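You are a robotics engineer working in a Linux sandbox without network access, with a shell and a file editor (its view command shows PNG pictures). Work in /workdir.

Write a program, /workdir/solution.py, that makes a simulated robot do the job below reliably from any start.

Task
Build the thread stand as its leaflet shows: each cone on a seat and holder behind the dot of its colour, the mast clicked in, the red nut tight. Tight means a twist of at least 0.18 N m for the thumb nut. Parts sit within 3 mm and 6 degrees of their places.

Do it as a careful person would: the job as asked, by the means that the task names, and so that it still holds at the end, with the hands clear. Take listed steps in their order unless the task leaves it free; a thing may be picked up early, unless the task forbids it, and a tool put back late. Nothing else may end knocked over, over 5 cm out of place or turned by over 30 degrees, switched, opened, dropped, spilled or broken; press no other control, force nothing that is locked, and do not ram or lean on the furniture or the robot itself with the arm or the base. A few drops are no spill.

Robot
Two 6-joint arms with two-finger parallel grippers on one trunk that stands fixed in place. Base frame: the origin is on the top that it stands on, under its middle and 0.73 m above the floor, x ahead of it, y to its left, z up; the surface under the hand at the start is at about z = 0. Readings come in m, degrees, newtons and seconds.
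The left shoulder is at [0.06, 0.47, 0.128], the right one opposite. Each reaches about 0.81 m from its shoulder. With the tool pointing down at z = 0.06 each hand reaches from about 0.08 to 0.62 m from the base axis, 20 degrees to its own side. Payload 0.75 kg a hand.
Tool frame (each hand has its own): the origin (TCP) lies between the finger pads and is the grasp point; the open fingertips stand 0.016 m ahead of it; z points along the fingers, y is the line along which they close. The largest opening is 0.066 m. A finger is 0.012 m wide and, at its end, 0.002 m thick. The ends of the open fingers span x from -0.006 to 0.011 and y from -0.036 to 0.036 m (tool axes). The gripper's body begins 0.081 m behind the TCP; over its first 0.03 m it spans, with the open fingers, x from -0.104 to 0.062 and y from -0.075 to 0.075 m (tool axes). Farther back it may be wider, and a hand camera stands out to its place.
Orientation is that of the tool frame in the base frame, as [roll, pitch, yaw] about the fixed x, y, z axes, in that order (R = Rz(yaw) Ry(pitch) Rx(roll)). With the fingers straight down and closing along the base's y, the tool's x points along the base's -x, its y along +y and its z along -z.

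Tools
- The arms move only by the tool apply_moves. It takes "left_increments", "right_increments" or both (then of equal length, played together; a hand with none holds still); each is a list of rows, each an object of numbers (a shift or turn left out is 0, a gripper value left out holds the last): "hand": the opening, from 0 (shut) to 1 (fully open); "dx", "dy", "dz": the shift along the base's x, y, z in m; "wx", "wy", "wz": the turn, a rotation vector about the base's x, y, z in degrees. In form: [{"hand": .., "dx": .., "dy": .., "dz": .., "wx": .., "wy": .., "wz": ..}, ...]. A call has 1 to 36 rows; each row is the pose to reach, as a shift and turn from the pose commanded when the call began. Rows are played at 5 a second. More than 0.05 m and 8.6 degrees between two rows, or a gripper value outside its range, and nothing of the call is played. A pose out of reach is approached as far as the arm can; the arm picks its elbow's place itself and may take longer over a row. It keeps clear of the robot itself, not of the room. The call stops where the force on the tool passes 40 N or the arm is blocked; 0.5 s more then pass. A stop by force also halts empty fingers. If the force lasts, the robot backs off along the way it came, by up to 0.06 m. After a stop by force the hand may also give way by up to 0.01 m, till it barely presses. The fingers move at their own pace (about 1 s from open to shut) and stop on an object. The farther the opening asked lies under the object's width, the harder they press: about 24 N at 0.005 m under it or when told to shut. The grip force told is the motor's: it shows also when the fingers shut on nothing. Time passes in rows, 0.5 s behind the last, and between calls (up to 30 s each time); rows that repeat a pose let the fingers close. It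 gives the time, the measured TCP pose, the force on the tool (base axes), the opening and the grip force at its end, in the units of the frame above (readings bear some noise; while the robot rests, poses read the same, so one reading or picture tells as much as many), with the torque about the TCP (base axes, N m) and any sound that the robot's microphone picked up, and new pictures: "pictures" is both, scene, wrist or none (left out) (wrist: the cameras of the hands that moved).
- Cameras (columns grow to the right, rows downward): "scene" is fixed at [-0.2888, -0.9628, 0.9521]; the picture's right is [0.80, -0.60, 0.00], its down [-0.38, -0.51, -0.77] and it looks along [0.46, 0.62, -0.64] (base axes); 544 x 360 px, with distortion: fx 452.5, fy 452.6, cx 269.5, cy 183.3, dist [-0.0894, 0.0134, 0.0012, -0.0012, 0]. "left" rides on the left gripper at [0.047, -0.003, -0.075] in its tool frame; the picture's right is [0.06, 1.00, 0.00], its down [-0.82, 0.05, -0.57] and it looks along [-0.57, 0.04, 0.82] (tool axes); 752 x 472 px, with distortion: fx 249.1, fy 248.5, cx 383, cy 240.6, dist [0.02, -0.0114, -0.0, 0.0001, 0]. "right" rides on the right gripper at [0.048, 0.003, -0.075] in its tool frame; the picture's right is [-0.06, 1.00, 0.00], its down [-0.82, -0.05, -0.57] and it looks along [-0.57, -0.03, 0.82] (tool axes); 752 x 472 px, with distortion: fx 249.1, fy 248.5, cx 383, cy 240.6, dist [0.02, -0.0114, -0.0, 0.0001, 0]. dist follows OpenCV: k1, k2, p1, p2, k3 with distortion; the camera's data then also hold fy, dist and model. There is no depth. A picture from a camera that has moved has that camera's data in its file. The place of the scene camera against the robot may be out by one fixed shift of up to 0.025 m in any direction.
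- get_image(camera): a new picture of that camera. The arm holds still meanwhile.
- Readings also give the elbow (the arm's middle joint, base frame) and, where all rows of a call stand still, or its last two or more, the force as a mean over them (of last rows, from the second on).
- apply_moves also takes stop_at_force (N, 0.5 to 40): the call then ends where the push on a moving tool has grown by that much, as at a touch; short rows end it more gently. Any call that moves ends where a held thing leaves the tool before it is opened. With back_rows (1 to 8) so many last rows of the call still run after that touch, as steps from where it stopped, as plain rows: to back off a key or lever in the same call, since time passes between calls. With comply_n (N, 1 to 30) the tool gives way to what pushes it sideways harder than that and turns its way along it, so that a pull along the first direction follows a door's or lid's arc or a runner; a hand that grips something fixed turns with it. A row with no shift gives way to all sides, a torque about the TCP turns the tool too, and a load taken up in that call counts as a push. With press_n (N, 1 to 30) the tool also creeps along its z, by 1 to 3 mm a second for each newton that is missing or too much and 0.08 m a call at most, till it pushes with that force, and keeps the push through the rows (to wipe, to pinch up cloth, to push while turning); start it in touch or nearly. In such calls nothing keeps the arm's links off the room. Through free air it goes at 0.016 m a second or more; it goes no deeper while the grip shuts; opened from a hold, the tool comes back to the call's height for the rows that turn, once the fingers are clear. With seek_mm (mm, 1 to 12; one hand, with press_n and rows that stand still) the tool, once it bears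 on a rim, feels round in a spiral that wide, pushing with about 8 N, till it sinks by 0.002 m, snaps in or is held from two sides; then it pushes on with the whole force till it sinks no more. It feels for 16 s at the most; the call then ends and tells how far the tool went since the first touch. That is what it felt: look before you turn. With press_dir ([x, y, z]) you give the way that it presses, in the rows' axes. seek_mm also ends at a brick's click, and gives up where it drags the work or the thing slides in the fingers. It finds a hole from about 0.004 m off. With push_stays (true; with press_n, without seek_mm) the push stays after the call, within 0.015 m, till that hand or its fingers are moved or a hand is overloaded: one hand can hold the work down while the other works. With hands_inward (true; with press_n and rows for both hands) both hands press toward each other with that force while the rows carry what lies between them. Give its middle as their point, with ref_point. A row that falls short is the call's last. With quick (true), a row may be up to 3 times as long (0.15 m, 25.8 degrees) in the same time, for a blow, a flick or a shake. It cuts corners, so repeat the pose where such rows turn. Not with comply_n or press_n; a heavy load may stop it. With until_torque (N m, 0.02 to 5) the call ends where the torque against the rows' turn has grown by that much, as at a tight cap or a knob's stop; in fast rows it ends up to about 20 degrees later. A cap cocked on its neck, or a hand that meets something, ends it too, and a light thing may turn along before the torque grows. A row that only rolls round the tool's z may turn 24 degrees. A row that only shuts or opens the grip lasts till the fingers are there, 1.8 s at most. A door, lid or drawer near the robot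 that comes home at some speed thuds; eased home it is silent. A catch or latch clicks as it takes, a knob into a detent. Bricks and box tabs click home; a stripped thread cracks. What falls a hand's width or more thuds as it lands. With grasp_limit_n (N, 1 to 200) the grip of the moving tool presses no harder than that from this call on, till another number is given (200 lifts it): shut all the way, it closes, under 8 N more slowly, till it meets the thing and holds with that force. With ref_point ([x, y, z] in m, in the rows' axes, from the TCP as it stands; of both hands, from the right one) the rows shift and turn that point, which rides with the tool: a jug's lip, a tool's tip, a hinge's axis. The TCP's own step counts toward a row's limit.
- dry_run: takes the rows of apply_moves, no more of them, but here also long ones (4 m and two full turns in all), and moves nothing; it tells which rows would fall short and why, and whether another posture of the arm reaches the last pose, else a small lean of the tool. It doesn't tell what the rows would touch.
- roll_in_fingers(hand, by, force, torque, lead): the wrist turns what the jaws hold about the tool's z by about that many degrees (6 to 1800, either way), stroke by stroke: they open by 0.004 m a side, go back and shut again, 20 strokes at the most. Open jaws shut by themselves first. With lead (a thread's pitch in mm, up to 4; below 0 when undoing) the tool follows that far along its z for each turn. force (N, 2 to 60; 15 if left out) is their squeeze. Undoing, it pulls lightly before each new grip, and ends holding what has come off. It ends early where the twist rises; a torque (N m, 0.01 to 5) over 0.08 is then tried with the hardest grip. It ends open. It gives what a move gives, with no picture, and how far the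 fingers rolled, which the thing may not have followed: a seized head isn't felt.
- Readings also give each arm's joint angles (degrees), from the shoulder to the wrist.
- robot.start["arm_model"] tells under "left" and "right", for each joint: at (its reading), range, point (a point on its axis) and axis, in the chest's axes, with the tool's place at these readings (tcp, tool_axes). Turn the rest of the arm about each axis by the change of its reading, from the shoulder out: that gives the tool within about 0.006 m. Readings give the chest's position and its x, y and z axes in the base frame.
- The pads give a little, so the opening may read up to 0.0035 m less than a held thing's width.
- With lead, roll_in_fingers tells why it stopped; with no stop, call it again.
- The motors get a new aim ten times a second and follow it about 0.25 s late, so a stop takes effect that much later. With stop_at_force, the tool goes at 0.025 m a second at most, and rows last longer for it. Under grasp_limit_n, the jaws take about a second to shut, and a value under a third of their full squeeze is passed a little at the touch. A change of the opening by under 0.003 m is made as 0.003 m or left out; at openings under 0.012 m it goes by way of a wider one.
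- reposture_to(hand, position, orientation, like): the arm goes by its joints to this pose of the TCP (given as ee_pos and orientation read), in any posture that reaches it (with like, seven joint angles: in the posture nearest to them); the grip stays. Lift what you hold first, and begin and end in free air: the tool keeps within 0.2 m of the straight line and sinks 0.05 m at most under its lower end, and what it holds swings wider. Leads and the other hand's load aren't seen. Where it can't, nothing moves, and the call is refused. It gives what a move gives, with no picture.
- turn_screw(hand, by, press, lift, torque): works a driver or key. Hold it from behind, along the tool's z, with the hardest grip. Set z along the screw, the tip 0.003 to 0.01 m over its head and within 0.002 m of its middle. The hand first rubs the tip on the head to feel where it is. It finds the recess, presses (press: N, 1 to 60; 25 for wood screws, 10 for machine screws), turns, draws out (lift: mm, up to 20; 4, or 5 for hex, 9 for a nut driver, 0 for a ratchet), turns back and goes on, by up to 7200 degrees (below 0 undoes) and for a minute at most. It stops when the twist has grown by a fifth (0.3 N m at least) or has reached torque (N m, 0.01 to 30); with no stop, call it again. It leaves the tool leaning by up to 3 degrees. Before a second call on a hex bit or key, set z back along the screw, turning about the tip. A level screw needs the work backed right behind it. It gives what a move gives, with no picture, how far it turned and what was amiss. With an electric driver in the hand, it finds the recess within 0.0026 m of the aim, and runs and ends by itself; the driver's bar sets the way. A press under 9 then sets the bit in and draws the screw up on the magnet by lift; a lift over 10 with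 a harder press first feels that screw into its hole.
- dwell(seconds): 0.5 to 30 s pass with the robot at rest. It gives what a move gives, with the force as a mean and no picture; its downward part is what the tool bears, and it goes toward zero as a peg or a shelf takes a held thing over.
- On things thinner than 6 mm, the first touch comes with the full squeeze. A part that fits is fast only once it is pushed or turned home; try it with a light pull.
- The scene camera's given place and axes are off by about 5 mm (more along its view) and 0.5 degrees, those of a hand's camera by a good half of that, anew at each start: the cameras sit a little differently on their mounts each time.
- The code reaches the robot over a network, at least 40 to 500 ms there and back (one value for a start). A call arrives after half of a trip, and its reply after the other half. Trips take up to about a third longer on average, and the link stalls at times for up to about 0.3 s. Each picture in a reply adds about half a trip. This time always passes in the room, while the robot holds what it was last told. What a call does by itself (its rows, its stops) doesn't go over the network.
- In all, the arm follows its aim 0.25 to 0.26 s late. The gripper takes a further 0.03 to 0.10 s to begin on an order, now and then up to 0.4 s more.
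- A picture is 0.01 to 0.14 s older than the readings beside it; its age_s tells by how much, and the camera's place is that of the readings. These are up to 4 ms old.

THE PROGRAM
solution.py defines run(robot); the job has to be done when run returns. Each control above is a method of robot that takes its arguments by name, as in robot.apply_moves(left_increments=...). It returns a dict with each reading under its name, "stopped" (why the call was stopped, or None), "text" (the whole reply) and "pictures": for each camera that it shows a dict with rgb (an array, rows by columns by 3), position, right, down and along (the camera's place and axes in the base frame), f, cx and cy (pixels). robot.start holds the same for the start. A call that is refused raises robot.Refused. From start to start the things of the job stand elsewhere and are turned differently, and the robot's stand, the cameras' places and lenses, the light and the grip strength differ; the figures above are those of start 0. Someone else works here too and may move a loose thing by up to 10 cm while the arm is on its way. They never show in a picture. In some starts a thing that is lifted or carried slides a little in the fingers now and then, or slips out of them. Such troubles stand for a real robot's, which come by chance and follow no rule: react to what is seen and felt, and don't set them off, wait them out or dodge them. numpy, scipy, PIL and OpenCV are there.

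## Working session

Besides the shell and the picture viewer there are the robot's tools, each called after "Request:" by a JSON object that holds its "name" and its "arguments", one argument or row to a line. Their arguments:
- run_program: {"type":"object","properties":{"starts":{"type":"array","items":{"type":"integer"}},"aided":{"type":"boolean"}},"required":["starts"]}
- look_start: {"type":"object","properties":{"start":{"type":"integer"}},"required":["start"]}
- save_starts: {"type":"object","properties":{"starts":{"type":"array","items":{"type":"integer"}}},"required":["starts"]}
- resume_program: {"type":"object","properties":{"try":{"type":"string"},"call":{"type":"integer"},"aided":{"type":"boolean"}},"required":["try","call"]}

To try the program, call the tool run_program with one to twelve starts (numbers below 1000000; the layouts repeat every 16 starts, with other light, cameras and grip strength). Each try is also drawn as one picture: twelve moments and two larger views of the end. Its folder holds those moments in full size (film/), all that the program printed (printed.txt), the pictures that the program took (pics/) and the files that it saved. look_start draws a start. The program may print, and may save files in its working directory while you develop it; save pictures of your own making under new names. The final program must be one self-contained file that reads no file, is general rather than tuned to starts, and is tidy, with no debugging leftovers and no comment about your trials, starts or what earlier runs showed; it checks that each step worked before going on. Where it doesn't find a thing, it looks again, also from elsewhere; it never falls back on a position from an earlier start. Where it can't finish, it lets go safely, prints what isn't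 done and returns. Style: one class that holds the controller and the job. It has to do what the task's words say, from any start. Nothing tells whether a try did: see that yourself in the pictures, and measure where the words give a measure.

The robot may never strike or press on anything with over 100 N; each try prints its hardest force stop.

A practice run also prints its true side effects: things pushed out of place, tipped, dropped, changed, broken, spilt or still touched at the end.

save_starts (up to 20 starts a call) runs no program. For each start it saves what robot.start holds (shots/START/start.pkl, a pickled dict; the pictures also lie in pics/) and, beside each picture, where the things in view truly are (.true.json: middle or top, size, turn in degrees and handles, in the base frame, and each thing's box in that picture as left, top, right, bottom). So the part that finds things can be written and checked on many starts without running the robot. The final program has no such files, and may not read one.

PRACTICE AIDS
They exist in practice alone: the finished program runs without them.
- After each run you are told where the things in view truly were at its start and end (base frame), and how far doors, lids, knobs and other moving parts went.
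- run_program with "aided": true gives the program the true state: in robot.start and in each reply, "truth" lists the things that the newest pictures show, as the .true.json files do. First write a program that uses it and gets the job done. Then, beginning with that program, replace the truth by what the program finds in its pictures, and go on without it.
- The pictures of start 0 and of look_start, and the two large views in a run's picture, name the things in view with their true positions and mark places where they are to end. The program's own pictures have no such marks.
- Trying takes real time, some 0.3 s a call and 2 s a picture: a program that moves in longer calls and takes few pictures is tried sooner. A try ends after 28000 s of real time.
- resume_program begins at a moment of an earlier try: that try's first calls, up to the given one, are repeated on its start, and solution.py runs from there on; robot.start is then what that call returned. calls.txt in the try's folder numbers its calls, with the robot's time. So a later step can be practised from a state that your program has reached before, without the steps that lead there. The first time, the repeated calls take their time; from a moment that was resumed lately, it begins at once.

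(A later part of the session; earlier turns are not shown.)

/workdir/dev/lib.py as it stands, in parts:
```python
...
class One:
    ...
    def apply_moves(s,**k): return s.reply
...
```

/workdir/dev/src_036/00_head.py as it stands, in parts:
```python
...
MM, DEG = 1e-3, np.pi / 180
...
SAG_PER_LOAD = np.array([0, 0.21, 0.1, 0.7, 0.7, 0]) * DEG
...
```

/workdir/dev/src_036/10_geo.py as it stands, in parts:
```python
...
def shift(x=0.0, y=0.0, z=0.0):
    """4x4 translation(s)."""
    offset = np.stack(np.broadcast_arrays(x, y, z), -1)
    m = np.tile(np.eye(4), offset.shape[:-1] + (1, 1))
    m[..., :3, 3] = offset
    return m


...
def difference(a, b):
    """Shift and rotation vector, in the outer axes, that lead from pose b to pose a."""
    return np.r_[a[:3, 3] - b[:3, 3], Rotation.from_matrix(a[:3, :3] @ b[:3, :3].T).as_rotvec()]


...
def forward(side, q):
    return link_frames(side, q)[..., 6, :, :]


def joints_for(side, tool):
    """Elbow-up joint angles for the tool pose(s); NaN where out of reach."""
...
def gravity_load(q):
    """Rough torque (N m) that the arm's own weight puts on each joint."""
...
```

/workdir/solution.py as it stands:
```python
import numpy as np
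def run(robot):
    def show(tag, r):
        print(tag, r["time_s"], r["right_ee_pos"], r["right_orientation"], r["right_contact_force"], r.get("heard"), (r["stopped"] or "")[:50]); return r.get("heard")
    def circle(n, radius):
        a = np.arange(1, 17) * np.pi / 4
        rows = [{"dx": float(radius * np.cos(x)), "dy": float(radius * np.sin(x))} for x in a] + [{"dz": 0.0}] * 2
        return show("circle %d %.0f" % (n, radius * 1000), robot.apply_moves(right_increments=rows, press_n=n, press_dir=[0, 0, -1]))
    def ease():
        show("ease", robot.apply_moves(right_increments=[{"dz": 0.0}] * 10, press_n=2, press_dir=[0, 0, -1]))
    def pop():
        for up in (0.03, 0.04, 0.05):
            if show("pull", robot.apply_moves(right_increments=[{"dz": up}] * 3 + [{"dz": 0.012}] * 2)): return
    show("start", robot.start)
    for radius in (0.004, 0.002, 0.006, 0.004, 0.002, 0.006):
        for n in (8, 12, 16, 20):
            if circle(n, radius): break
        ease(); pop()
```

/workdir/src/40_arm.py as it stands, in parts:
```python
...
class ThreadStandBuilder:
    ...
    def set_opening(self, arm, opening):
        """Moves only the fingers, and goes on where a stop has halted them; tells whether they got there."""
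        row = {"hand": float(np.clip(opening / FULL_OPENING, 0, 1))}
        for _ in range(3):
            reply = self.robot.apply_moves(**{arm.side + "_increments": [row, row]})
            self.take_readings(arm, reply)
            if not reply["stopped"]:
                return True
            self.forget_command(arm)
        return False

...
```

Request:
{"name": "resume_program", "arguments": {
  "try": "044_start220",
  "call": 461
}}

```text
start 220: the program ran to its end; ended at 942 s after 42 calls; force stops 4, the hardest at 40 N; side effects: ts guide is still touched; ts nut is still touched; picture: runs/045_start220/film.png
truly, at the start (base frame, m): cone seat middle [0.335, 0.091, 0.006], turned -82.0 degrees; cone holder middle [0.173, 0.131, 0.021], turned 112.0 degrees; overlock thread cone middle [0.343, -0.494, 0.054], turned -94.0 degrees; cone seat middle [0.363, 0.204, 0.006], turned -87.0 degrees; cone holder middle [0.302, -0.004, 0.021], turned -121.0 degrees; overlock thread cone middle [0.573, -0.433, 0.054], turned -93.0 degrees; cone seat middle [0.411, 0.097, 0.006], turned -85.0 degrees; cone holder middle [0.288, -0.084, 0.021], turned -89.0 degrees; overlock thread cone middle [0.376, -0.361, 0.054], turned -88.0 degrees; cone seat middle [0.464, 0.226, 0.006], turned 26.0 degrees; cone holder middle [0.242, -0.02, 0.021], turned -89.0 degrees; overlock thread cone middle [0.471, -0.397, 0.054], turned -96.0 degrees; thread guide bar middle [0.148, -0.088, 0.006], turned 73.0 degrees; brass collar middle [0.481, -0.193, 0.005], turned 79.0 degrees; square mast middle [0.245, -0.326, 0.111], turned -114.0 degrees; thumb nut middle [0.303, -0.187, 0.008], turned 7.0 degrees
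truly, at the end (base frame, m): cone seat middle [0.411, -0.264, 0.018], turned 158.0 degrees; overlock thread cone middle [0.41, 0.005, 0.077], turned -34.0 degrees; cone seat middle [0.41, -0.078, 0.018], turned -119.0 degrees; cone holder middle [0.41, -0.078, 0.044], turned -106.0 degrees; overlock thread cone middle [0.41, -0.078, 0.077], turned -48.0 degrees; cone seat middle [0.411, -0.182, 0.018], turned -10.0 degrees; overlock thread cone middle [0.41, -0.181, 0.077], turned -59.0 degrees; cone seat middle [0.41, 0.005, 0.018], turned 25.0 degrees; overlock thread cone middle [0.41, -0.264, 0.077], turned -79.0 degrees; thread guide bar middle [0.404, -0.121, 0.234], turned 78.0 degrees; square mast middle [0.409, -0.129, 0.164], turned -99.0 degrees; thumb nut middle [0.402, -0.117, 0.262], turned -114.0 degrees; thread stand leaflet middle [0.615, -0.109, 0.133], turned -91.0 degrees; press ram middle [0.405, 0.399, 0.054], turned -90.0 degrees; palm knob middle [0.26, 0.455, 0.013], turned -90.0 degrees; pivot pin middle [0.405, 0.349, 0.03], turned -90.0 degrees
 [173.1, -9.6, 82.9] [4.4, 3.9, 5.6] None 
pull 867.0 [0.4106, -0.1275, 0.2248] [173.7, -9.0, 82.8] [12.0, 12.4, 5.7] None 
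pull 868.6 [0.4121, -0.1262, 0.2367] [173.8, -9.0, 82.8] [14.3, 13.3, 12.5] None 
circle 8 6 872.8 [0.4099, -0.1251, 0.2099] [172.8, -11.0, 83.0] [10.2, 10.1, 18.4] None 
circle 12 6 877.0 [0.4105, -0.1277, 0.2056] [171.5, -12.4, 83.2] [6.4, 4.0, 32.2] snap 
ease 879.6 [0.4103, -0.128, 0.2056] [172.3, -11.2, 82.9] [-9.9, -10.2, -1.2] None 
pull 881.2 [0.4102, -0.1278, 0.2058] [173.6, -9.3, 82.8] [10.3, 9.9, 12.4] None 
pull 882.8 [0.4112, -0.1265, 0.2106] [174.2, -8.8, 82.8] [12.1, 11.2, 5.0] pop 
circle 8 4 887.0 [0.4089, -0.1264, 0.2061] [172.4, -11.5, 83.1] [7.0, 9.1, 22.0] None 
circle 12 4 891.1 [0.4102, -0.1276, 0.205] [171.4, -12.6, 83.4] [6.8, 6.3, 31.1] snap 
ease 893.8 [0.4099, -0.1279, 0.2051] [172.4, -11.4, 83.0] [-8.3, -8.8, 0.0] None 
pull 895.4 [0.4099, -0.1277, 0.2053] [173.7, -9.4, 82.9] [10.4, 9.4, 13.0] None 
pull 896.9 [0.4092, -0.1264, 0.2349] [172.3, -11.5, 83.3] [7.2, 9.8, 22.8] pop 
circle 8 2 901.1 [0.4085, -0.1254, 0.2346] [171.8, -12.3, 83.4] [7.8, 10.2, 27.2] None 
circle 12 2 905.4 [0.4084, -0.1246, 0.234] [171.0, -13.3, 83.6] [6.6, 9.8, 36.3] None 
circle 16 2 908.4 [0.4071, -0.1231, 0.2338] [170.6, -13.8, 83.9] [-2.9, -2.3, -1.2] None stopped in row 13 (right hand): the force on the t
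circle 20 2 912.6 [0.4032, -0.1188, 0.233] [168.1, -17.6, 84.7] [5.8, 9.9, 35.1] None 
ease 915.2 [0.403, -0.1213, 0.233] [169.4, -15.7, 84.3] [-10.9, -8.2, 0.7] None 
pull 916.8 [0.4073, -0.1238, 0.2333] [170.5, -13.9, 83.9] [6.0, 7.0, 10.0] None 
pull 918.4 [0.4078, -0.123, 0.2391] [171.2, -13.2, 83.7] [8.8, 10.4, 5.7] None 
pull 920.0 [0.4096, -0.1225, 0.2412] [171.8, -12.4, 83.5] [16.6, 16.7, 6.9] None 
circle 8 6 924.2 [0.4047, -0.1229, 0.233] [169.8, -15.9, 84.1] [8.4, 10.0, 23.2] None 
circle 12 6 928.4 [0.4036, -0.1199, 0.2317] [168.9, -17.6, 84.5] [7.1, 9.9, 29.9] None 
circle 16 6 932.6 [0.4027, -0.1181, 0.2303] [168.4, -18.5, 84.7] [8.0, 13.5, 35.7] None 
circle 20 6 934.2 [0.3981, -0.1182, 0.2306] [167.7, -18.7, 85.2] [-11.7, -11.0, -9.4] None stopped in row 6 (right hand): the force on the to
ease 936.9 [0.3985, -0.115, 0.2299] [167.3, -19.3, 85.3] [-1.1, -0.5, -1.0] None 
pull 938.5 [0.3989, -0.1161, 0.2421] [167.6, -18.7, 85.2] [3.2, 4.9, 5.9] None 
pull 940.1 [0.4012, -0.1158, 0.2492] [168.0, -18.1, 84.9] [7.3, 8.3, 5.8] None 
pull 941.7 [0.4037, -0.1144, 0.2519] [168.8, -17.4, 84.6] [14.1, 14.2, 6.1] None
```

```bash
cd /workdir; head -22 runs/045_start220/printed.txt; wc -l runs/044_start220/calls.txt; sed -n '459,463p' runs/044_start220/calls.txt
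```

```text
start 824.9 [0.4099, -0.1291, 0.2235] [179.4, -0.9, 83.1] [17.5, 17.4, 11.6] None 
circle 8 4 829.1 [0.4069, -0.1305, 0.2222] [177.9, -3.6, 82.7] [11.3, 12.4, 23.5] None 
circle 12 4 833.3 [0.4076, -0.1297, 0.2205] [176.4, -5.4, 82.8] [12.4, 12.3, 35.6] None 
circle 16 4 835.0 [0.4047, -0.1305, 0.2205] [176.1, -5.6, 82.7] [-11.6, -12.3, -11.6] None stopped in row 6 (right hand): the force on the to
circle 20 4 839.2 [0.4071, -0.1288, 0.2123] [173.4, -9.2, 82.9] [11.7, 11.4, 34.9] None 
ease 841.9 [0.4058, -0.131, 0.2117] [174.6, -7.3, 82.7] [-9.9, -9.5, 2.2] None 
pull 843.5 [0.4071, -0.1319, 0.2128] [175.7, -5.6, 82.5] [12.1, 12.3, 15.6] None 
pull 845.1 [0.4091, -0.1297, 0.2152] [176.4, -4.9, 82.5] [13.1, 10.8, 6.1] None 
pull 846.7 [0.4113, -0.1273, 0.22] [177.1, -4.2, 82.5] [16.4, 17.6, 6.6] None 
circle 8 2 850.9 [0.4084, -0.1292, 0.2124] [175.6, -6.5, 82.7] [10.4, 10.9, 19.0] None 
circle 12 2 855.1 [0.4091, -0.1288, 0.2107] [174.1, -8.4, 82.8] [10.0, 9.8, 30.4] None 
circle 16 2 859.3 [0.4104, -0.1283, 0.2098] [173.3, -9.3, 82.8] [11.4, 11.1, 36.7] None 
circle 20 2 861.2 [0.4094, -0.1283, 0.2098] [173.0, -9.7, 82.9] [-2.3, -2.5, -0.8] None stopped in row 6 (right hand): the force on the to
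ease 863.8 [0.4091, -0.1276, 0.2096] [172.8, -9.9, 82.9] [0.5, -0.5, 2.4] None 
pull 865.4 [0.4088, -0.1284, 0.2218] [173.1, -9.6, 82.9] [4.4, 3.9, 5.6] None 
pull 867.0 [0.4106, -0.1275, 0.2248] [173.7, -9.0, 82.8] [12.0, 12.4, 5.7] None 
pull 868.6 [0.4121, -0.1262, 0.2367] [173.8, -9.0, 82.8] [14.3, 13.3, 12.5] None 
circle 8 6 872.8 [0.4099, -0.1251, 0.2099] [172.8, -11.0, 83.0] [10.2, 10.1, 18.4] None 
circle 12 6 877.0 [0.4105, -0.1277, 0.2056] [171.5, -12.4, 83.2] [6.4, 4.0, 32.2] snap 
ease 879.6 [0.4103, -0.128, 0.2056] [172.3, -11.2, 82.9] [-9.9, -10.2, -1.2] None 
pull 881.2 [0.4102, -0.1278, 0.2058] [173.6, -9.3, 82.8] [10.3, 9.9, 12.4] None 
pull 882.8 [0.4112, -0.1265, 0.2106] [174.2, -8.8, 82.8] [12.1, 11.2, 5.0] pop 
589 runs/044_start220/calls.txt
459 812.6 s apply_moves
460 822.9 s apply_moves
461 824.9 s apply_moves
462 827.1 s apply_moves
463 829.3 s apply_moves
```

```bash
cd /workdir; cat src/00_head.py src/10_geo.py > solution.py; cat >> solution.py <<'E'


def run(robot):
    def show(tag, r):
        print(tag, r["time_s"], r["right_ee_pos"], r["right_orientation"], r["right_contact_force"], r.get("heard"), (r["stopped"] or "")[:50]); return r.get("heard")
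    r = robot.start
    pose = shift(*r["right_ee_pos"]); pose[:3, :3] = Rotation.from_euler("xyz", r["right_orientation"], degrees=True).as_matrix()
    q = joints_for("right", pose); q = q - SAG_PER_LOAD * gravity_load(q)
    def lean(angle):
        def row(k):
            d = difference(forward("right", q + np.array([0, k * angle * DEG, 0, 0, 0, 0])), forward("right", q)) / [1, 1, 1, DEG, DEG, DEG]
            return dict(zip(("dx", "dy", "dz", "wx", "wy", "wz"), d.tolist()))
        a = show("lean %.1f" % angle, robot.apply_moves(right_increments=[row(k) for k in (.25, .5, .75, 1, 1, 1)]))
        back = {k: -v for k, v in row(1).items()}
        b = show("   back", robot.apply_moves(right_increments=[{k: v * f for k, v in back.items()} for f in (.5, 1, 1)]))
        return a or b
    show("start", r)
    for _ in range(4):
        for angle in (2, 3, 4, 5, 6):
            if lean(angle): break
        for angle in (-1.5, -2, -2.5, -3, -3.5, -4):
            if lean(angle): break
E
```

```text
(no output)
```

Request:
{"name": "resume_program", "arguments": {
  "try": "044_start220",
  "call": 461
}}

```text
start 220: the program ran to its end; ended at 958 s after 88 calls; force stops 0; side effects: ts nut is still touched; picture: runs/046_start220/film.png
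truly, at the start (base frame, m): cone seat middle [0.335, 0.091, 0.006], turned -82.0 degrees; cone holder middle [0.173, 0.131, 0.021], turned 112.0 degrees; overlock thread cone middle [0.343, -0.494, 0.054], turned -94.0 degrees; cone seat middle [0.363, 0.204, 0.006], turned -87.0 degrees; cone holder middle [0.302, -0.004, 0.021], turned -121.0 degrees; overlock thread cone middle [0.573, -0.433, 0.054], turned -93.0 degrees; cone seat middle [0.411, 0.097, 0.006], turned -85.0 degrees; cone holder middle [0.288, -0.084, 0.021], turned -89.0 degrees; overlock thread cone middle [0.376, -0.361, 0.054], turned -88.0 degrees; cone seat middle [0.464, 0.226, 0.006], turned 26.0 degrees; cone holder middle [0.242, -0.02, 0.021], turned -89.0 degrees; overlock thread cone middle [0.471, -0.397, 0.054], turned -96.0 degrees; thread guide bar middle [0.148, -0.088, 0.006], turned 73.0 degrees; brass collar middle [0.481, -0.193, 0.005], turned 79.0 degrees; square mast middle [0.245, -0.326, 0.111], turned -114.0 degrees; thumb nut middle [0.303, -0.187, 0.008], turned 7.0 degrees
truly, at the end (base frame, m): cone seat middle [0.411, -0.264, 0.018], turned 158.0 degrees; overlock thread cone middle [0.41, 0.005, 0.077], turned -34.0 degrees; cone seat middle [0.41, -0.078, 0.018], turned -119.0 degrees; cone holder middle [0.41, -0.078, 0.044], turned -106.0 degrees; overlock thread cone middle [0.41, -0.078, 0.077], turned -48.0 degrees; cone seat middle [0.411, -0.182, 0.018], turned -10.0 degrees; overlock thread cone middle [0.41, -0.181, 0.077], turned -59.0 degrees; cone seat middle [0.41, 0.005, 0.018], turned 25.0 degrees; overlock thread cone middle [0.41, -0.264, 0.077], turned -79.0 degrees; thread guide bar middle [0.408, -0.133, 0.199], turned 89.0 degrees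; brass collar middle [0.408, -0.132, 0.21], turned 16.0 degrees; square mast middle [0.409, -0.131, 0.128], turned -90.0 degrees; thumb nut middle [0.408, -0.133, 0.228], turned -111.0 degrees; thread stand leaflet middle [0.615, -0.109, 0.133], turned -91.0 degrees; press ram middle [0.405, 0.399, 0.054], turned -90.0 degrees; palm knob middle [0.26, 0.455, 0.013], turned -90.0 degrees
1.7, 82.7] [-2.0, -1.3, -11.0] None 
   back 915.3 [0.4078, -0.1314, 0.2339] [178.9, -1.8, 82.7] [-11.3, -12.3, -10.1] None 
lean -3.0 917.1 [0.4064, -0.1322, 0.2399] [178.5, -2.2, 82.8] [4.9, 4.2, -5.9] None 
   back 918.3 [0.4068, -0.1319, 0.2365] [178.8, -1.9, 82.7] [0.1, -0.4, 0.9] None 
lean -3.5 920.1 [0.4051, -0.133, 0.2467] [178.1, -3.0, 82.8] [6.9, 6.2, -2.4] None 
   back 921.3 [0.4065, -0.1322, 0.2381] [178.5, -2.5, 82.6] [1.4, 1.6, 3.3] None 
lean -4.0 923.1 [0.4044, -0.1338, 0.2474] [177.9, -3.2, 82.7] [7.9, 7.5, -2.8] None 
   back 924.3 [0.4069, -0.1324, 0.2354] [178.8, -2.1, 82.7] [-10.5, -8.5, -7.6] None 
lean 2.0 926.1 [0.4099, -0.1307, 0.2225] [179.6, -0.8, 82.6] [-15.5, -14.8, -6.2] None 
   back 927.3 [0.4097, -0.1307, 0.2228] [179.6, -0.8, 82.7] [5.2, 5.6, -0.2] None 
lean 3.0 929.1 [0.41, -0.1305, 0.2223] [179.6, -0.8, 82.7] [-9.7, -8.6, 5.6] None 
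   back 930.3 [0.4099, -0.1303, 0.2226] [179.6, -0.9, 82.7] [11.4, 11.7, 7.0] None 
lean 4.0 932.1 [0.4107, -0.1288, 0.221] [179.7, -0.9, 82.7] [-12.1, -12.1, 8.6] None 
   back 933.3 [0.4101, -0.1284, 0.2211] [179.7, -0.9, 82.7] [19.3, 19.2, 9.6] None 
lean 5.0 935.1 [0.4107, -0.1279, 0.2208] [179.6, -0.9, 82.7] [-12.8, -12.1, 13.9] None 
   back 936.4 [0.4102, -0.1292, 0.2213] [179.7, -0.9, 82.7] [8.9, 9.8, 0.9] None 
lean 6.0 938.2 [0.4115, -0.1278, 0.2207] [179.7, -0.9, 82.7] [-16.6, -15.0, 16.0] None 
   back 939.4 [0.4106, -0.1277, 0.221] [179.6, -0.9, 82.5] [19.4, 18.5, 9.4] None 
lean -1.5 941.3 [0.4088, -0.1298, 0.2299] [179.1, -1.5, 82.5] [14.4, 14.0, 3.6] None 
   back 942.5 [0.4088, -0.1299, 0.2297] [179.0, -1.5, 82.5] [-2.8, -3.4, -3.8] None 
lean -2.0 944.3 [0.4078, -0.1305, 0.2334] [178.8, -1.8, 82.5] [13.2, 13.1, 2.6] None 
   back 945.5 [0.4081, -0.1307, 0.232] [178.9, -1.8, 82.5] [-2.8, -3.7, -3.3] None 
lean -2.5 947.4 [0.4068, -0.1319, 0.2372] [178.6, -2.2, 82.5] [11.5, 10.7, 0.7] None 
   back 948.5 [0.4071, -0.1318, 0.2367] [178.6, -2.2, 82.5] [0.1, 0.8, 3.2] None 
lean -3.0 950.4 [0.4063, -0.1324, 0.2388] [178.6, -2.2, 82.6] [-1.9, -1.0, -11.8] None 
   back 951.6 [0.4076, -0.1315, 0.2333] [178.9, -1.8, 82.5] [-14.7, -14.6, -11.9] None 
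lean -3.5 953.4 [0.4058, -0.1327, 0.2437] [178.2, -2.7, 82.6] [13.4, 12.4, 1.2] None 
   back 954.6 [0.407, -0.1318, 0.2355] [178.7, -2.0, 82.6] [-3.0, -2.8, -1.3] None 
lean -4.0 956.4 [0.4047, -0.1343, 0.25] [177.7, -3.3, 82.6] [13.3, 13.6, 3.7] None 
   back 957.6 [0.4072, -0.1317, 0.2374] [178.5, -2.5, 82.6] [0.9, 1.5, 3.3] None
```

```bash
cd /workdir; cat runs/046_start220/printed.txt
```

```text
start 824.9 [0.4099, -0.1291, 0.2235] [179.4, -0.9, 83.1] [17.5, 17.4, 11.6] None 
lean 2.0 826.7 [0.4097, -0.1294, 0.2234] [179.5, -1.0, 82.7] [-11.5, -9.5, -4.2] None 
   back 827.9 [0.4098, -0.1295, 0.2235] [179.5, -1.0, 82.8] [9.5, 9.6, 2.4] None 
lean 3.0 829.7 [0.4102, -0.1295, 0.2231] [179.5, -1.0, 82.6] [-1.5, -1.1, 12.3] None 
   back 830.9 [0.41, -0.1293, 0.2235] [179.5, -1.1, 82.6] [5.8, 7.0, 0.5] None 
lean 4.0 832.7 [0.41, -0.1292, 0.2218] [179.6, -1.0, 82.6] [-10.4, -10.6, 10.0] None 
   back 833.9 [0.4099, -0.1292, 0.2222] [179.6, -1.0, 82.6] [2.7, 3.4, -3.9] None 
lean 5.0 835.7 [0.4104, -0.129, 0.2218] [179.6, -1.0, 82.6] [-4.1, -3.3, 23.0] None 
   back 836.9 [0.4096, -0.1289, 0.2221] [179.5, -0.9, 82.7] [4.4, 4.2, -4.3] None 
lean 6.0 838.7 [0.4102, -0.1283, 0.2217] [179.5, -1.0, 82.7] [-12.7, -11.0, 21.1] None 
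   back 839.9 [0.41, -0.1284, 0.2221] [179.6, -1.0, 82.7] [7.2, 6.5, -1.9] None 
lean -1.5 841.7 [0.409, -0.1298, 0.2284] [179.2, -1.4, 82.7] [6.0, 4.6, -5.0] None 
   back 842.9 [0.4089, -0.1296, 0.2255] [179.2, -1.4, 82.7] [13.3, 12.9, 6.5] None 
lean -2.0 844.8 [0.4082, -0.1307, 0.229] [179.2, -1.4, 82.7] [-0.3, -0.7, -12.7] None 
   back 846.0 [0.4083, -0.1307, 0.2293] [179.1, -1.5, 82.7] [-6.2, -6.1, -6.8] None 
lean -2.5 847.8 [0.4074, -0.1318, 0.2344] [178.8, -1.9, 82.7] [7.3, 5.8, -4.9] None 
   back 849.0 [0.4074, -0.132, 0.2346] [178.8, -1.9, 82.7] [-9.7, -9.1, -7.3] None 
lean -3.0 850.8 [0.4058, -0.1329, 0.2415] [178.3, -2.4, 82.8] [16.5, 16.9, 7.5] None 
   back 852.0 [0.407, -0.1321, 0.2364] [178.7, -2.0, 82.5] [-3.5, -3.7, -0.3] None 
lean -3.5 853.8 [0.4056, -0.1329, 0.2435] [178.2, -2.7, 82.6] [10.0, 11.2, 0.2] None 
   back 855.0 [0.4069, -0.1315, 0.2362] [178.6, -2.2, 82.6] [2.9, 2.4, 3.8] None 
lean -4.0 856.8 [0.4041, -0.134, 0.2498] [177.6, -3.3, 82.7] [11.8, 12.1, 2.7] None 
   back 858.0 [0.4066, -0.1313, 0.237] [178.5, -2.3, 82.6] [1.5, 2.6, 3.3] None 
lean 2.0 859.8 [0.4091, -0.1298, 0.2233] [179.4, -1.1, 82.5] [-3.8, -3.6, 2.4] None 
   back 861.0 [0.409, -0.1298, 0.2235] [179.4, -1.1, 82.6] [0.8, 0.5, -5.9] None 
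lean 3.0 862.8 [0.4101, -0.1298, 0.2229] [179.6, -1.0, 82.5] [-13.4, -11.5, 1.1] None 
   back 864.0 [0.4097, -0.1299, 0.2247] [179.6, -1.0, 82.6] [-10.1, -10.3, -14.5] None 
lean 4.0 865.8 [0.4103, -0.1288, 0.2216] [179.6, -0.9, 82.6] [-3.1, -4.5, 16.2] None 
   back 867.0 [0.4101, -0.1294, 0.2219] [179.7, -0.8, 82.7] [2.1, 2.4, -6.2] None 
lean 5.0 868.8 [0.4109, -0.1287, 0.2214] [179.7, -0.8, 82.7] [-13.1, -13.1, 12.6] None 
   back 870.0 [0.4103, -0.1288, 0.2219] [179.6, -0.9, 82.7] [17.4, 15.8, 7.0] None 
lean 6.0 871.8 [0.4107, -0.1279, 0.2214] [179.6, -1.1, 82.7] [-6.7, -6.8, 26.4] None 
   back 873.0 [0.4103, -0.1283, 0.2218] [179.5, -0.9, 82.7] [7.9, 7.2, -1.7] None 
lean -1.5 874.8 [0.4087, -0.1304, 0.2285] [179.1, -1.2, 82.7] [12.7, 10.6, 0.4] None 
   back 876.0 [0.4088, -0.1304, 0.2286] [179.1, -1.3, 82.8] [10.4, 10.5, 7.7] None 
lean -2.0 877.8 [0.4083, -0.1307, 0.2306] [179.0, -1.5, 82.6] [7.7, 7.2, -3.8] None 
   back 879.0 [0.4082, -0.1308, 0.2306] [179.1, -1.5, 82.6] [7.1, 6.7, 5.3] None 
lean -2.5 880.8 [0.4074, -0.1312, 0.2359] [178.7, -1.9, 82.6] [12.2, 11.7, 0.7] None 
   back 882.0 [0.4075, -0.1313, 0.2343] [178.8, -1.8, 82.6] [-9.7, -9.7, -6.9] None 
lean -3.0 883.8 [0.406, -0.1319, 0.2409] [178.3, -2.4, 82.7] [13.9, 12.8, 2.5] None 
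   back 885.0 [0.4066, -0.1311, 0.2376] [178.5, -2.2, 82.7] [2.9, 3.9, 5.9] None 
lean -3.5 886.8 [0.4053, -0.133, 0.2438] [178.2, -2.6, 82.8] [2.4, 2.5, -8.3] None 
   back 888.0 [0.4068, -0.1316, 0.237] [178.7, -2.1, 82.7] [-1.8, -1.9, 0.4] None 
lean -4.0 889.8 [0.4043, -0.134, 0.25] [177.8, -3.4, 82.8] [11.5, 10.7, 1.9] None 
   back 891.1 [0.4069, -0.1318, 0.237] [178.6, -2.4, 82.7] [3.3, 3.6, 5.9] None 
lean 2.0 892.9 [0.4101, -0.1295, 0.2226] [179.6, -1.1, 82.6] [-14.7, -14.6, -5.8] None 
   back 894.3 [0.4099, -0.13, 0.2231] [179.6, -0.9, 82.6] [0.8, 0.9, -4.0] None 
lean 3.0 896.1 [0.4103, -0.1297, 0.2224] [179.5, -1.0, 82.6] [-4.2, -5.2, 10.2] None 
   back 897.3 [0.41, -0.1296, 0.2228] [179.5, -0.9, 82.7] [0.1, -0.5, -5.5] None 
lean 4.0 899.1 [0.4104, -0.1285, 0.2214] [179.7, -0.8, 82.7] [-14.0, -12.5, 8.2] None 
   back 900.3 [0.4098, -0.1288, 0.2216] [179.6, -0.9, 82.7] [18.9, 17.5, 9.4] None 
lean 5.0 902.1 [0.4103, -0.1282, 0.2212] [179.6, -0.9, 82.8] [-14.9, -14.7, 13.2] None 
   back 903.3 [0.41, -0.1282, 0.2216] [179.6, -0.9, 82.7] [11.1, 10.8, 0.7] None 
lean 6.0 905.1 [0.4108, -0.1278, 0.2212] [179.6, -1.0, 82.7] [-13.7, -13.2, 18.3] None 
   back 906.3 [0.4104, -0.1282, 0.2217] [179.7, -0.8, 82.7] [5.3, 5.0, -2.7] None 
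lean -1.5 908.1 [0.4093, -0.1293, 0.2286] [179.2, -1.4, 82.7] [16.6, 16.1, 5.0] None 
   back 909.3 [0.4093, -0.1293, 0.226] [179.3, -1.4, 82.7] [12.9, 13.5, 6.7] None 
lean -2.0 911.1 [0.4087, -0.1302, 0.2285] [179.2, -1.4, 82.7] [0.6, 2.3, -10.2] None 
   back 912.3 [0.409, -0.1302, 0.2276] [179.2, -1.5, 82.7] [12.6, 11.5, 7.5] None 
lean -2.5 914.1 [0.4074, -0.1316, 0.2346] [178.9, -1.7, 82.7] [-2.0, -1.3, -11.0] None 
   back 915.3 [0.4078, -0.1314, 0.2339] [178.9, -1.8, 82.7] [-11.3, -12.3, -10.1] None 
lean -3.0 917.1 [0.4064, -0.1322, 0.2399] [178.5, -2.2, 82.8] [4.9, 4.2, -5.9] None 
   back 918.3 [0.4068, -0.1319, 0.2365] [178.8, -1.9, 82.7] [0.1, -0.4, 0.9] None 
lean -3.5 920.1 [0.4051, -0.133, 0.2467] [178.1, -3.0, 82.8] [6.9, 6.2, -2.4] None 
   back 921.3 [0.4065, -0.1322, 0.2381] [178.5, -2.5, 82.6] [1.4, 1.6, 3.3] None 
lean -4.0 923.1 [0.4044, -0.1338, 0.2474] [177.9, -3.2, 82.7] [7.9, 7.5, -2.8] None 
   back 924.3 [0.4069, -0.1324, 0.2354] [178.8, -2.1, 82.7] [-10.5, -8.5, -7.6] None 
lean 2.0 926.1 [0.4099, -0.1307, 0.2225] [179.6, -0.8, 82.6] [-15.5, -14.8, -6.2] None 
   back 927.3 [0.4097, -0.1307, 0.2228] [179.6, -0.8, 82.7] [5.2, 5.6, -0.2] None 
lean 3.0 929.1 [0.41, -0.1305, 0.2223] [179.6, -0.8, 82.7] [-9.7, -8.6, 5.6] None 
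   back 930.3 [0.4099, -0.1303, 0.2226] [179.6, -0.9, 82.7] [11.4, 11.7, 7.0] None 
lean 4.0 932.1 [0.4107, -0.1288, 0.221] [179.7, -0.9, 82.7] [-12.1, -12.1, 8.6] None 
   back 933.3 [0.4101, -0.1284, 0.2211] [179.7, -0.9, 82.7] [19.3, 19.2, 9.6] None 
lean 5.0 935.1 [0.4107, -0.1279, 0.2208] [179.6, -0.9, 82.7] [-12.8, -12.1, 13.9] None 
   back 936.4 [0.4102, -0.1292, 0.2213] [179.7, -0.9, 82.7] [8.9, 9.8, 0.9] None 
lean 6.0 938.2 [0.4115, -0.1278, 0.2207] [179.7, -0.9, 82.7] [-16.6, -15.0, 16.0] None 
   back 939.4 [0.4106, -0.1277, 0.221] [179.6, -0.9, 82.5] [19.4, 18.5, 9.4] None 
lean -1.5 941.3 [0.4088, -0.1298, 0.2299] [179.1, -1.5, 82.5] [14.4, 14.0, 3.6] None 
   back 942.5 [0.4088, -0.1299, 0.2297] [179.0, -1.5, 82.5] [-2.8, -3.4, -3.8] None 
lean -2.0 944.3 [0.4078, -0.1305, 0.2334] [178.8, -1.8, 82.5] [13.2, 13.1, 2.6] None 
   back 945.5 [0.4081, -0.1307, 0.232] [178.9, -1.8, 82.5] [-2.8, -3.7, -3.3] None 
lean -2.5 947.4 [0.4068, -0.1319, 0.2372] [178.6, -2.2, 82.5] [11.5, 10.7, 0.7] None 
   back 948.5 [0.4071, -0.1318, 0.2367] [178.6, -2.2, 82.5] [0.1, 0.8, 3.2] None 
lean -3.0 950.4 [0.4063, -0.1324, 0.2388] [178.6, -2.2, 82.6] [-1.9, -1.0, -11.8] None 
   back 951.6 [0.4076, -0.1315, 0.2333] [178.9, -1.8, 82.5] [-14.7, -14.6, -11.9] None 
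lean -3.5 953.4 [0.4058, -0.1327, 0.2437] [178.2, -2.7, 82.6] [13.4, 12.4, 1.2] None 
   back 954.6 [0.407, -0.1318, 0.2355] [178.7, -2.0, 82.6] [-3.0, -2.8, -1.3] None 
lean -4.0 956.4 [0.4047, -0.1343, 0.25] [177.7, -3.3, 82.6] [13.3, 13.6, 3.7] None 
   back 957.6 [0.4072, -0.1317, 0.2374] [178.5, -2.5, 82.6] [0.9, 1.5, 3.3] None 
```

```bash
cd /workdir; python3 - <<'E'
s=open('solution.py').read()
s=s.replace("for angle in (2, 3, 4, 5, 6):","for angle in (6, 7, 8, 9, 10):").replace("for angle in (-1.5, -2, -2.5, -3, -3.5, -4):\n            if lean(angle): break","for angle in (-1.5, -2.5, -3.5, -4.5, -5.5):\n            if lean(angle) or Z[0] > 0.228: break").replace("(.25, .5, .75, 1, 1, 1)","(.2, .4, .6, .8, 1, 1, 1, 1)")
s=s.replace("    def show(tag, r):\n","    Z = [0]\n    def show(tag, r):\n        if 'lean' in tag: Z[0] = r['right_ee_pos'][2]\n").replace("range(4)","range(3)").replace("(.5, 1, 1)","(.3, .6, 1, 1)")
open('solution.py','w').write(s)
E
```

```text
(no output)
```

Request:
{"name": "resume_program", "arguments": {
  "try": "044_start220",
  "call": 461
}}

```text
start 220: the program ran to its end; ended at 890 s after 36 calls; force stops 1, the hardest at 40 N; side effects: ts guide is still touched; ts nut is still touched; picture: runs/047_start220/film.png
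truly, at the start (base frame, m): cone seat middle [0.335, 0.091, 0.006], turned -82.0 degrees; cone holder middle [0.173, 0.131, 0.021], turned 112.0 degrees; overlock thread cone middle [0.343, -0.494, 0.054], turned -94.0 degrees; cone seat middle [0.363, 0.204, 0.006], turned -87.0 degrees; cone holder middle [0.302, -0.004, 0.021], turned -121.0 degrees; overlock thread cone middle [0.573, -0.433, 0.054], turned -93.0 degrees; cone seat middle [0.411, 0.097, 0.006], turned -85.0 degrees; cone holder middle [0.288, -0.084, 0.021], turned -89.0 degrees; overlock thread cone middle [0.376, -0.361, 0.054], turned -88.0 degrees; cone seat middle [0.464, 0.226, 0.006], turned 26.0 degrees; cone holder middle [0.242, -0.02, 0.021], turned -89.0 degrees; overlock thread cone middle [0.471, -0.397, 0.054], turned -96.0 degrees; thread guide bar middle [0.148, -0.088, 0.006], turned 73.0 degrees; brass collar middle [0.481, -0.193, 0.005], turned 79.0 degrees; square mast middle [0.245, -0.326, 0.111], turned -114.0 degrees; thumb nut middle [0.303, -0.187, 0.008], turned 7.0 degrees
truly, at the end (base frame, m): cone seat middle [0.411, -0.264, 0.018], turned 158.0 degrees; overlock thread cone middle [0.41, 0.005, 0.077], turned -34.0 degrees; cone seat middle [0.41, -0.078, 0.018], turned -119.0 degrees; cone holder middle [0.41, -0.078, 0.044], turned -106.0 degrees; overlock thread cone middle [0.41, -0.078, 0.077], turned -48.0 degrees; cone seat middle [0.411, -0.182, 0.018], turned -10.0 degrees; overlock thread cone middle [0.41, -0.181, 0.077], turned -59.0 degrees; cone seat middle [0.41, 0.005, 0.018], turned 25.0 degrees; overlock thread cone middle [0.41, -0.264, 0.077], turned -79.0 degrees; thread guide bar middle [0.405, -0.136, 0.263], turned 90.0 degrees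; brass collar middle [0.404, -0.137, 0.274], turned 13.0 degrees; square mast middle [0.411, -0.129, 0.193], turned -90.0 degrees; thumb nut middle [0.403, -0.138, 0.292], turned -112.0 degrees; thread stand leaflet middle [0.615, -0.109, 0.133], turned -91.0 degrees; press ram middle [0.405, 0.399, 0.054], turned -90.0 degrees; palm knob middle [0.26, 0.455, 0.013], turned -90.0 degrees
ne 
   back 839.3 [0.4096, -0.128, 0.2124] [-179.7, -0.2, 82.6] [7.7, 8.4, -4.3] None 
lean 10.0 841.2 [0.4091, -0.1268, 0.1913] [-177.6, 2.8, 82.9] [5.6, 5.6, 5.6] snap stopped in row 7 (right hand): the force on the to
   back 842.6 [0.4046, -0.1295, 0.2617] [177.5, -3.6, 83.1] [-3.8, -3.6, -12.8] pop 
lean -1.5 844.8 [0.4028, -0.1316, 0.273] [176.9, -4.6, 83.2] [0.7, 1.0, -8.6] None 
   back 846.2 [0.4038, -0.132, 0.2731] [176.5, -4.8, 83.1] [4.6, 5.3, 0.9] None 
lean 6.0 848.4 [0.4072, -0.1296, 0.2312] [179.5, -0.9, 82.9] [-2.8, -1.8, 0.3] None 
   back 849.8 [0.405, -0.131, 0.2604] [177.5, -3.6, 83.0] [-3.0, -2.8, -13.4] None 
lean 7.0 852.0 [0.4074, -0.1287, 0.2231] [-179.7, -0.3, 82.9] [-1.4, -2.1, 0.7] None 
   back 853.5 [0.4047, -0.1319, 0.2596] [177.5, -3.4, 83.0] [-1.6, -2.3, -11.5] None 
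lean 8.0 855.7 [0.4081, -0.1285, 0.215] [-179.3, 0.4, 82.9] [3.8, 3.9, 5.0] None 
   back 857.1 [0.4056, -0.1307, 0.2593] [177.5, -3.5, 83.0] [-2.1, -3.6, -11.7] None 
lean 9.0 859.3 [0.4099, -0.128, 0.2061] [-178.9, 1.2, 82.9] [1.2, 2.3, 3.1] None 
   back 860.9 [0.405, -0.1313, 0.2591] [177.4, -3.6, 83.0] [-1.9, -3.4, -12.0] None 
lean 10.0 863.1 [0.41, -0.1278, 0.1987] [-178.6, 1.7, 82.9] [4.2, 4.5, 4.9] None 
   back 864.5 [0.4046, -0.1313, 0.2606] [177.7, -3.6, 83.0] [-1.0, -0.6, -11.9] None 
lean -1.5 866.7 [0.4034, -0.1338, 0.2761] [176.4, -4.8, 83.0] [10.5, 9.7, 1.6] None 
   back 868.1 [0.4037, -0.1333, 0.2738] [176.4, -4.8, 83.0] [13.3, 13.5, 9.7] None 
lean 6.0 870.3 [0.4079, -0.1305, 0.2331] [179.5, -0.9, 82.8] [3.8, 3.5, 6.1] None 
   back 871.7 [0.4073, -0.1306, 0.2618] [177.5, -3.4, 82.9] [-2.6, -1.8, -13.6] None 
lean 7.0 873.9 [0.4082, -0.1293, 0.2233] [-179.8, -0.3, 82.9] [1.8, 2.5, 4.1] None 
   back 875.3 [0.4045, -0.1323, 0.2595] [177.5, -3.5, 83.0] [-1.6, -2.4, -12.1] None 
lean 8.0 877.5 [0.4082, -0.1287, 0.2153] [-179.3, 0.5, 82.9] [1.3, 0.3, 3.0] None 
   back 878.9 [0.404, -0.1319, 0.2624] [177.5, -3.7, 83.1] [-3.5, -2.2, -12.2] None 
lean 9.0 881.1 [0.4093, -0.1286, 0.2067] [-178.9, 1.2, 82.9] [4.7, 3.9, 5.6] None 
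   back 882.5 [0.4052, -0.1317, 0.2594] [177.4, -3.5, 83.0] [-1.2, -1.3, -11.5] None 
lean 10.0 884.7 [0.4121, -0.1268, 0.1985] [-178.2, 1.9, 82.8] [-3.5, -3.5, -0.4] None 
   back 886.1 [0.4053, -0.1318, 0.2602] [177.5, -3.6, 83.0] [-3.1, -0.7, -12.3] None 
lean -1.5 888.3 [0.4034, -0.1327, 0.2738] [176.6, -4.7, 83.1] [5.0, 4.5, -3.8] None 
   back 889.7 [0.4037, -0.1321, 0.2719] [176.7, -4.7, 83.1] [5.9, 7.9, 3.2] None
```

```bash
cd /workdir; grep -v back runs/047_start220/printed.txt
```

```text
start 824.9 [0.4099, -0.1291, 0.2235] [179.4, -0.9, 83.1] [17.5, 17.4, 11.6] None 
lean 6.0 827.1 [0.411, -0.1279, 0.2216] [179.6, -1.0, 82.7] [-15.2, -14.8, 18.1] None 
lean 7.0 830.7 [0.4117, -0.1273, 0.2181] [179.8, -0.8, 82.6] [-8.3, -7.6, 26.8] None 
lean 8.0 834.3 [0.412, -0.127, 0.2098] [-179.7, 0.0, 82.7] [-7.1, -5.9, 29.8] None 
lean 9.0 837.9 [0.4137, -0.1246, 0.1925] [-178.3, 1.7, 82.8] [2.8, 2.8, 32.8] None 
lean 10.0 841.2 [0.4091, -0.1268, 0.1913] [-177.6, 2.8, 82.9] [5.6, 5.6, 5.6] snap stopped in row 7 (right hand): the force on the to
lean -1.5 844.8 [0.4028, -0.1316, 0.273] [176.9, -4.6, 83.2] [0.7, 1.0, -8.6] None 
lean 6.0 848.4 [0.4072, -0.1296, 0.2312] [179.5, -0.9, 82.9] [-2.8, -1.8, 0.3] None 
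lean 7.0 852.0 [0.4074, -0.1287, 0.2231] [-179.7, -0.3, 82.9] [-1.4, -2.1, 0.7] None 
lean 8.0 855.7 [0.4081, -0.1285, 0.215] [-179.3, 0.4, 82.9] [3.8, 3.9, 5.0] None 
lean 9.0 859.3 [0.4099, -0.128, 0.2061] [-178.9, 1.2, 82.9] [1.2, 2.3, 3.1] None 
lean 10.0 863.1 [0.41, -0.1278, 0.1987] [-178.6, 1.7, 82.9] [4.2, 4.5, 4.9] None 
lean -1.5 866.7 [0.4034, -0.1338, 0.2761] [176.4, -4.8, 83.0] [10.5, 9.7, 1.6] None 
lean 6.0 870.3 [0.4079, -0.1305, 0.2331] [179.5, -0.9, 82.8] [3.8, 3.5, 6.1] None 
lean 7.0 873.9 [0.4082, -0.1293, 0.2233] [-179.8, -0.3, 82.9] [1.8, 2.5, 4.1] None 
lean 8.0 877.5 [0.4082, -0.1287, 0.2153] [-179.3, 0.5, 82.9] [1.3, 0.3, 3.0] None 
lean 9.0 881.1 [0.4093, -0.1286, 0.2067] [-178.9, 1.2, 82.9] [4.7, 3.9, 5.6] None 
lean 10.0 884.7 [0.4121, -0.1268, 0.1985] [-178.2, 1.9, 82.8] [-3.5, -3.5, -0.4] None 
lean -1.5 888.3 [0.4034, -0.1327, 0.2738] [176.6, -4.7, 83.1] [5.0, 4.5, -3.8] None 
```

```bash
cd /workdir; cat src/00_head.py src/10_geo.py > solution.py; cat >> solution.py <<'E'


def run(robot):
    Z = [0]
    def show(tag, r):
        Z[0] = r['right_ee_pos'][2]
        print(tag, r["time_s"], r["right_ee_pos"], r["right_orientation"], r["right_contact_force"], r.get("heard"), (r["stopped"] or "")[:50]); return r.get("heard")
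    r = robot.start
    pose = shift(*r["right_ee_pos"]); pose[:3, :3] = Rotation.from_euler("xyz", r["right_orientation"], degrees=True).as_matrix()
    q = joints_for("right", pose); q = q - SAG_PER_LOAD * gravity_load(q)
    def send(tag, qs):
        rows = [dict(zip(("dx", "dy", "dz", "wx", "wy", "wz"), (difference(forward("right", q + np.array(d) * DEG), forward("right", q)) / [1, 1, 1, DEG, DEG, DEG]).tolist())) for d in qs]
        return show(tag, robot.apply_moves(right_increments=rows))
    def rock(angle, size):
        a = np.arange(24) * np.pi / 4
        return send("rock %.1f %.1f" % (angle, size), [[0, angle / 2, 0, 0, 0, 0]] + [[0.5 * size * np.cos(x), angle, 0, 0, 1.3 * size * np.sin(x), 0] for x in a] + [[0, angle / 2, 0, 0, 0, 0], [0] * 6, [0] * 6])
    def pull(angle):
        return send("pull %.1f" % angle, [[0, -k * angle, 0, 0, 0, 0] for k in (.5, 1, 1, .5, 0, 0)])
    show("start", r)
    for size in (1, 0.5, 1.5, 1, 0.5, 1.5):
        for angle in (3, 4.5, 6):
            if rock(angle, size): break
        else: continue
        for angle in (1.5, 2, 2.5, 3, 3.5, 4, 5):
            if pull(angle): break
E
```

```text
(no output)
```

Request:
{"name": "resume_program", "arguments": {
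  "try": "044_start220",
  "call": 461
}}

```text
start 220: the program ran to its end; ended at 908 s after 24 calls; force stops 12, the hardest at 40 N; side effects: ts guide is still touched; ts nut is still touched; picture: runs/048_start220/film.png
truly, at the start (base frame, m): cone seat middle [0.335, 0.091, 0.006], turned -82.0 degrees; cone holder middle [0.173, 0.131, 0.021], turned 112.0 degrees; overlock thread cone middle [0.343, -0.494, 0.054], turned -94.0 degrees; cone seat middle [0.363, 0.204, 0.006], turned -87.0 degrees; cone holder middle [0.302, -0.004, 0.021], turned -121.0 degrees; overlock thread cone middle [0.573, -0.433, 0.054], turned -93.0 degrees; cone seat middle [0.411, 0.097, 0.006], turned -85.0 degrees; cone holder middle [0.288, -0.084, 0.021], turned -89.0 degrees; overlock thread cone middle [0.376, -0.361, 0.054], turned -88.0 degrees; cone seat middle [0.464, 0.226, 0.006], turned 26.0 degrees; cone holder middle [0.242, -0.02, 0.021], turned -89.0 degrees; overlock thread cone middle [0.471, -0.397, 0.054], turned -96.0 degrees; thread guide bar middle [0.148, -0.088, 0.006], turned 73.0 degrees; brass collar middle [0.481, -0.193, 0.005], turned 79.0 degrees; square mast middle [0.245, -0.326, 0.111], turned -114.0 degrees; thumb nut middle [0.303, -0.187, 0.008], turned 7.0 degrees
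truly, at the end (base frame, m): cone seat middle [0.411, -0.264, 0.018], turned 158.0 degrees; overlock thread cone middle [0.41, 0.005, 0.077], turned -34.0 degrees; cone seat middle [0.41, -0.078, 0.018], turned -119.0 degrees; cone holder middle [0.41, -0.078, 0.044], turned -106.0 degrees; overlock thread cone middle [0.41, -0.078, 0.077], turned -48.0 degrees; cone seat middle [0.411, -0.182, 0.018], turned -10.0 degrees; overlock thread cone middle [0.41, -0.181, 0.077], turned -59.0 degrees; cone seat middle [0.41, 0.005, 0.018], turned 25.0 degrees; overlock thread cone middle [0.41, -0.264, 0.077], turned -79.0 degrees; thread guide bar middle [0.41, -0.13, 0.183], turned 90.0 degrees; brass collar middle [0.41, -0.13, 0.194], turned 16.0 degrees; square mast middle [0.41, -0.13, 0.113], turned -90.0 degrees; thumb nut middle [0.41, -0.13, 0.212], turned -112.0 degrees; thread stand leaflet middle [0.615, -0.109, 0.133], turned -91.0 degrees; press ram middle [0.405, 0.399, 0.054], turned -90.0 degrees; palm knob middle [0.26, 0.455, 0.013], turned -90.0 degrees
0.4095, -0.1283, 0.2195] [179.8, -0.7, 82.5] [7.6, 8.6, -3.9] None 
pull 2.0 840.9 [0.4094, -0.1283, 0.2196] [179.8, -0.8, 82.5] [-1.0, 1.0, -12.0] None 
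pull 2.5 842.3 [0.4095, -0.1282, 0.2195] [179.7, -0.8, 82.4] [5.8, 4.9, 4.0] None stopped in row 4 (right hand): the force on the to
pull 3.0 844.0 [0.4095, -0.1283, 0.2195] [179.7, -0.8, 82.4] [-0.7, -0.8, -0.8] None 
pull 3.5 845.9 [0.4095, -0.1282, 0.2195] [179.7, -0.9, 82.5] [9.7, 8.0, 7.8] None 
pull 4.0 847.2 [0.4094, -0.1283, 0.2195] [179.6, -1.0, 82.4] [4.0, 2.5, 1.6] None stopped in row 4 (right hand): the force on the to
pull 5.0 848.6 [0.4094, -0.1282, 0.2195] [179.6, -1.0, 82.4] [5.4, 4.5, 4.0] None stopped in row 4 (right hand): the force on the to
rock 3.0 0.5 854.8 [0.4099, -0.1279, 0.2193] [179.8, -0.7, 82.5] [0.1, -0.7, 0.6] None 
rock 4.5 0.5 861.0 [0.4096, -0.128, 0.2191] [179.8, -0.8, 82.5] [8.9, 9.3, 6.7] None 
rock 6.0 0.5 865.4 [0.4102, -0.1261, 0.2119] [-179.3, 0.3, 82.4] [9.7, 9.6, 8.7] None stopped in row 20 (right hand): the force on the t
rock 3.0 1.5 871.6 [0.4102, -0.1259, 0.2114] [-178.9, 0.4, 82.4] [13.8, 13.4, 14.5] None 
rock 4.5 1.5 874.0 [0.4101, -0.126, 0.211] [-178.6, 0.7, 82.4] [10.1, 9.5, 9.0] None stopped in row 9 (right hand): the force on the to
rock 6.0 1.5 876.1 [0.4103, -0.1259, 0.2104] [-177.5, 1.4, 82.4] [10.6, 8.1, 8.9] None stopped in row 8 (right hand): the force on the to
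rock 3.0 1.0 882.3 [0.4101, -0.1258, 0.2101] [-177.2, 1.6, 82.3] [14.0, 12.0, 13.8] None 
rock 4.5 1.0 888.5 [0.41, -0.1255, 0.2096] [-176.9, 1.8, 82.3] [15.4, 15.1, 15.2] None 
rock 6.0 1.0 889.8 [0.4101, -0.1254, 0.2093] [-176.8, 2.2, 82.4] [15.6, 15.5, 16.0] None stopped in row 4 (right hand): the force on the to
rock 3.0 0.5 896.0 [0.4098, -0.1255, 0.2092] [-176.8, 2.1, 82.3] [17.3, 15.5, 16.9] None 
rock 4.5 0.5 898.6 [0.4101, -0.1253, 0.209] [-176.4, 2.8, 82.3] [13.3, 11.8, 10.7] None stopped in row 10 (right hand): the force on the t
rock 6.0 0.5 900.7 [0.4099, -0.1252, 0.2086] [-175.8, 3.5, 82.4] [10.9, 10.9, 10.7] None stopped in row 7 (right hand): the force on the to
rock 3.0 1.5 903.1 [0.4102, -0.1252, 0.2084] [-175.1, 4.5, 82.4] [9.2, 8.3, 8.1] None stopped in row 9 (right hand): the force on the to
rock 4.5 1.5 905.5 [0.4102, -0.1251, 0.208] [-174.5, 5.0, 82.3] [15.3, 14.3, 13.4] None stopped in row 10 (right hand): the force on the t
rock 6.0 1.5 907.5 [0.4099, -0.1247, 0.2036] [-173.5, 6.4, 82.4] [13.3, 12.1, 12.7] None stopped in row 8 (right hand): the force on the to
```

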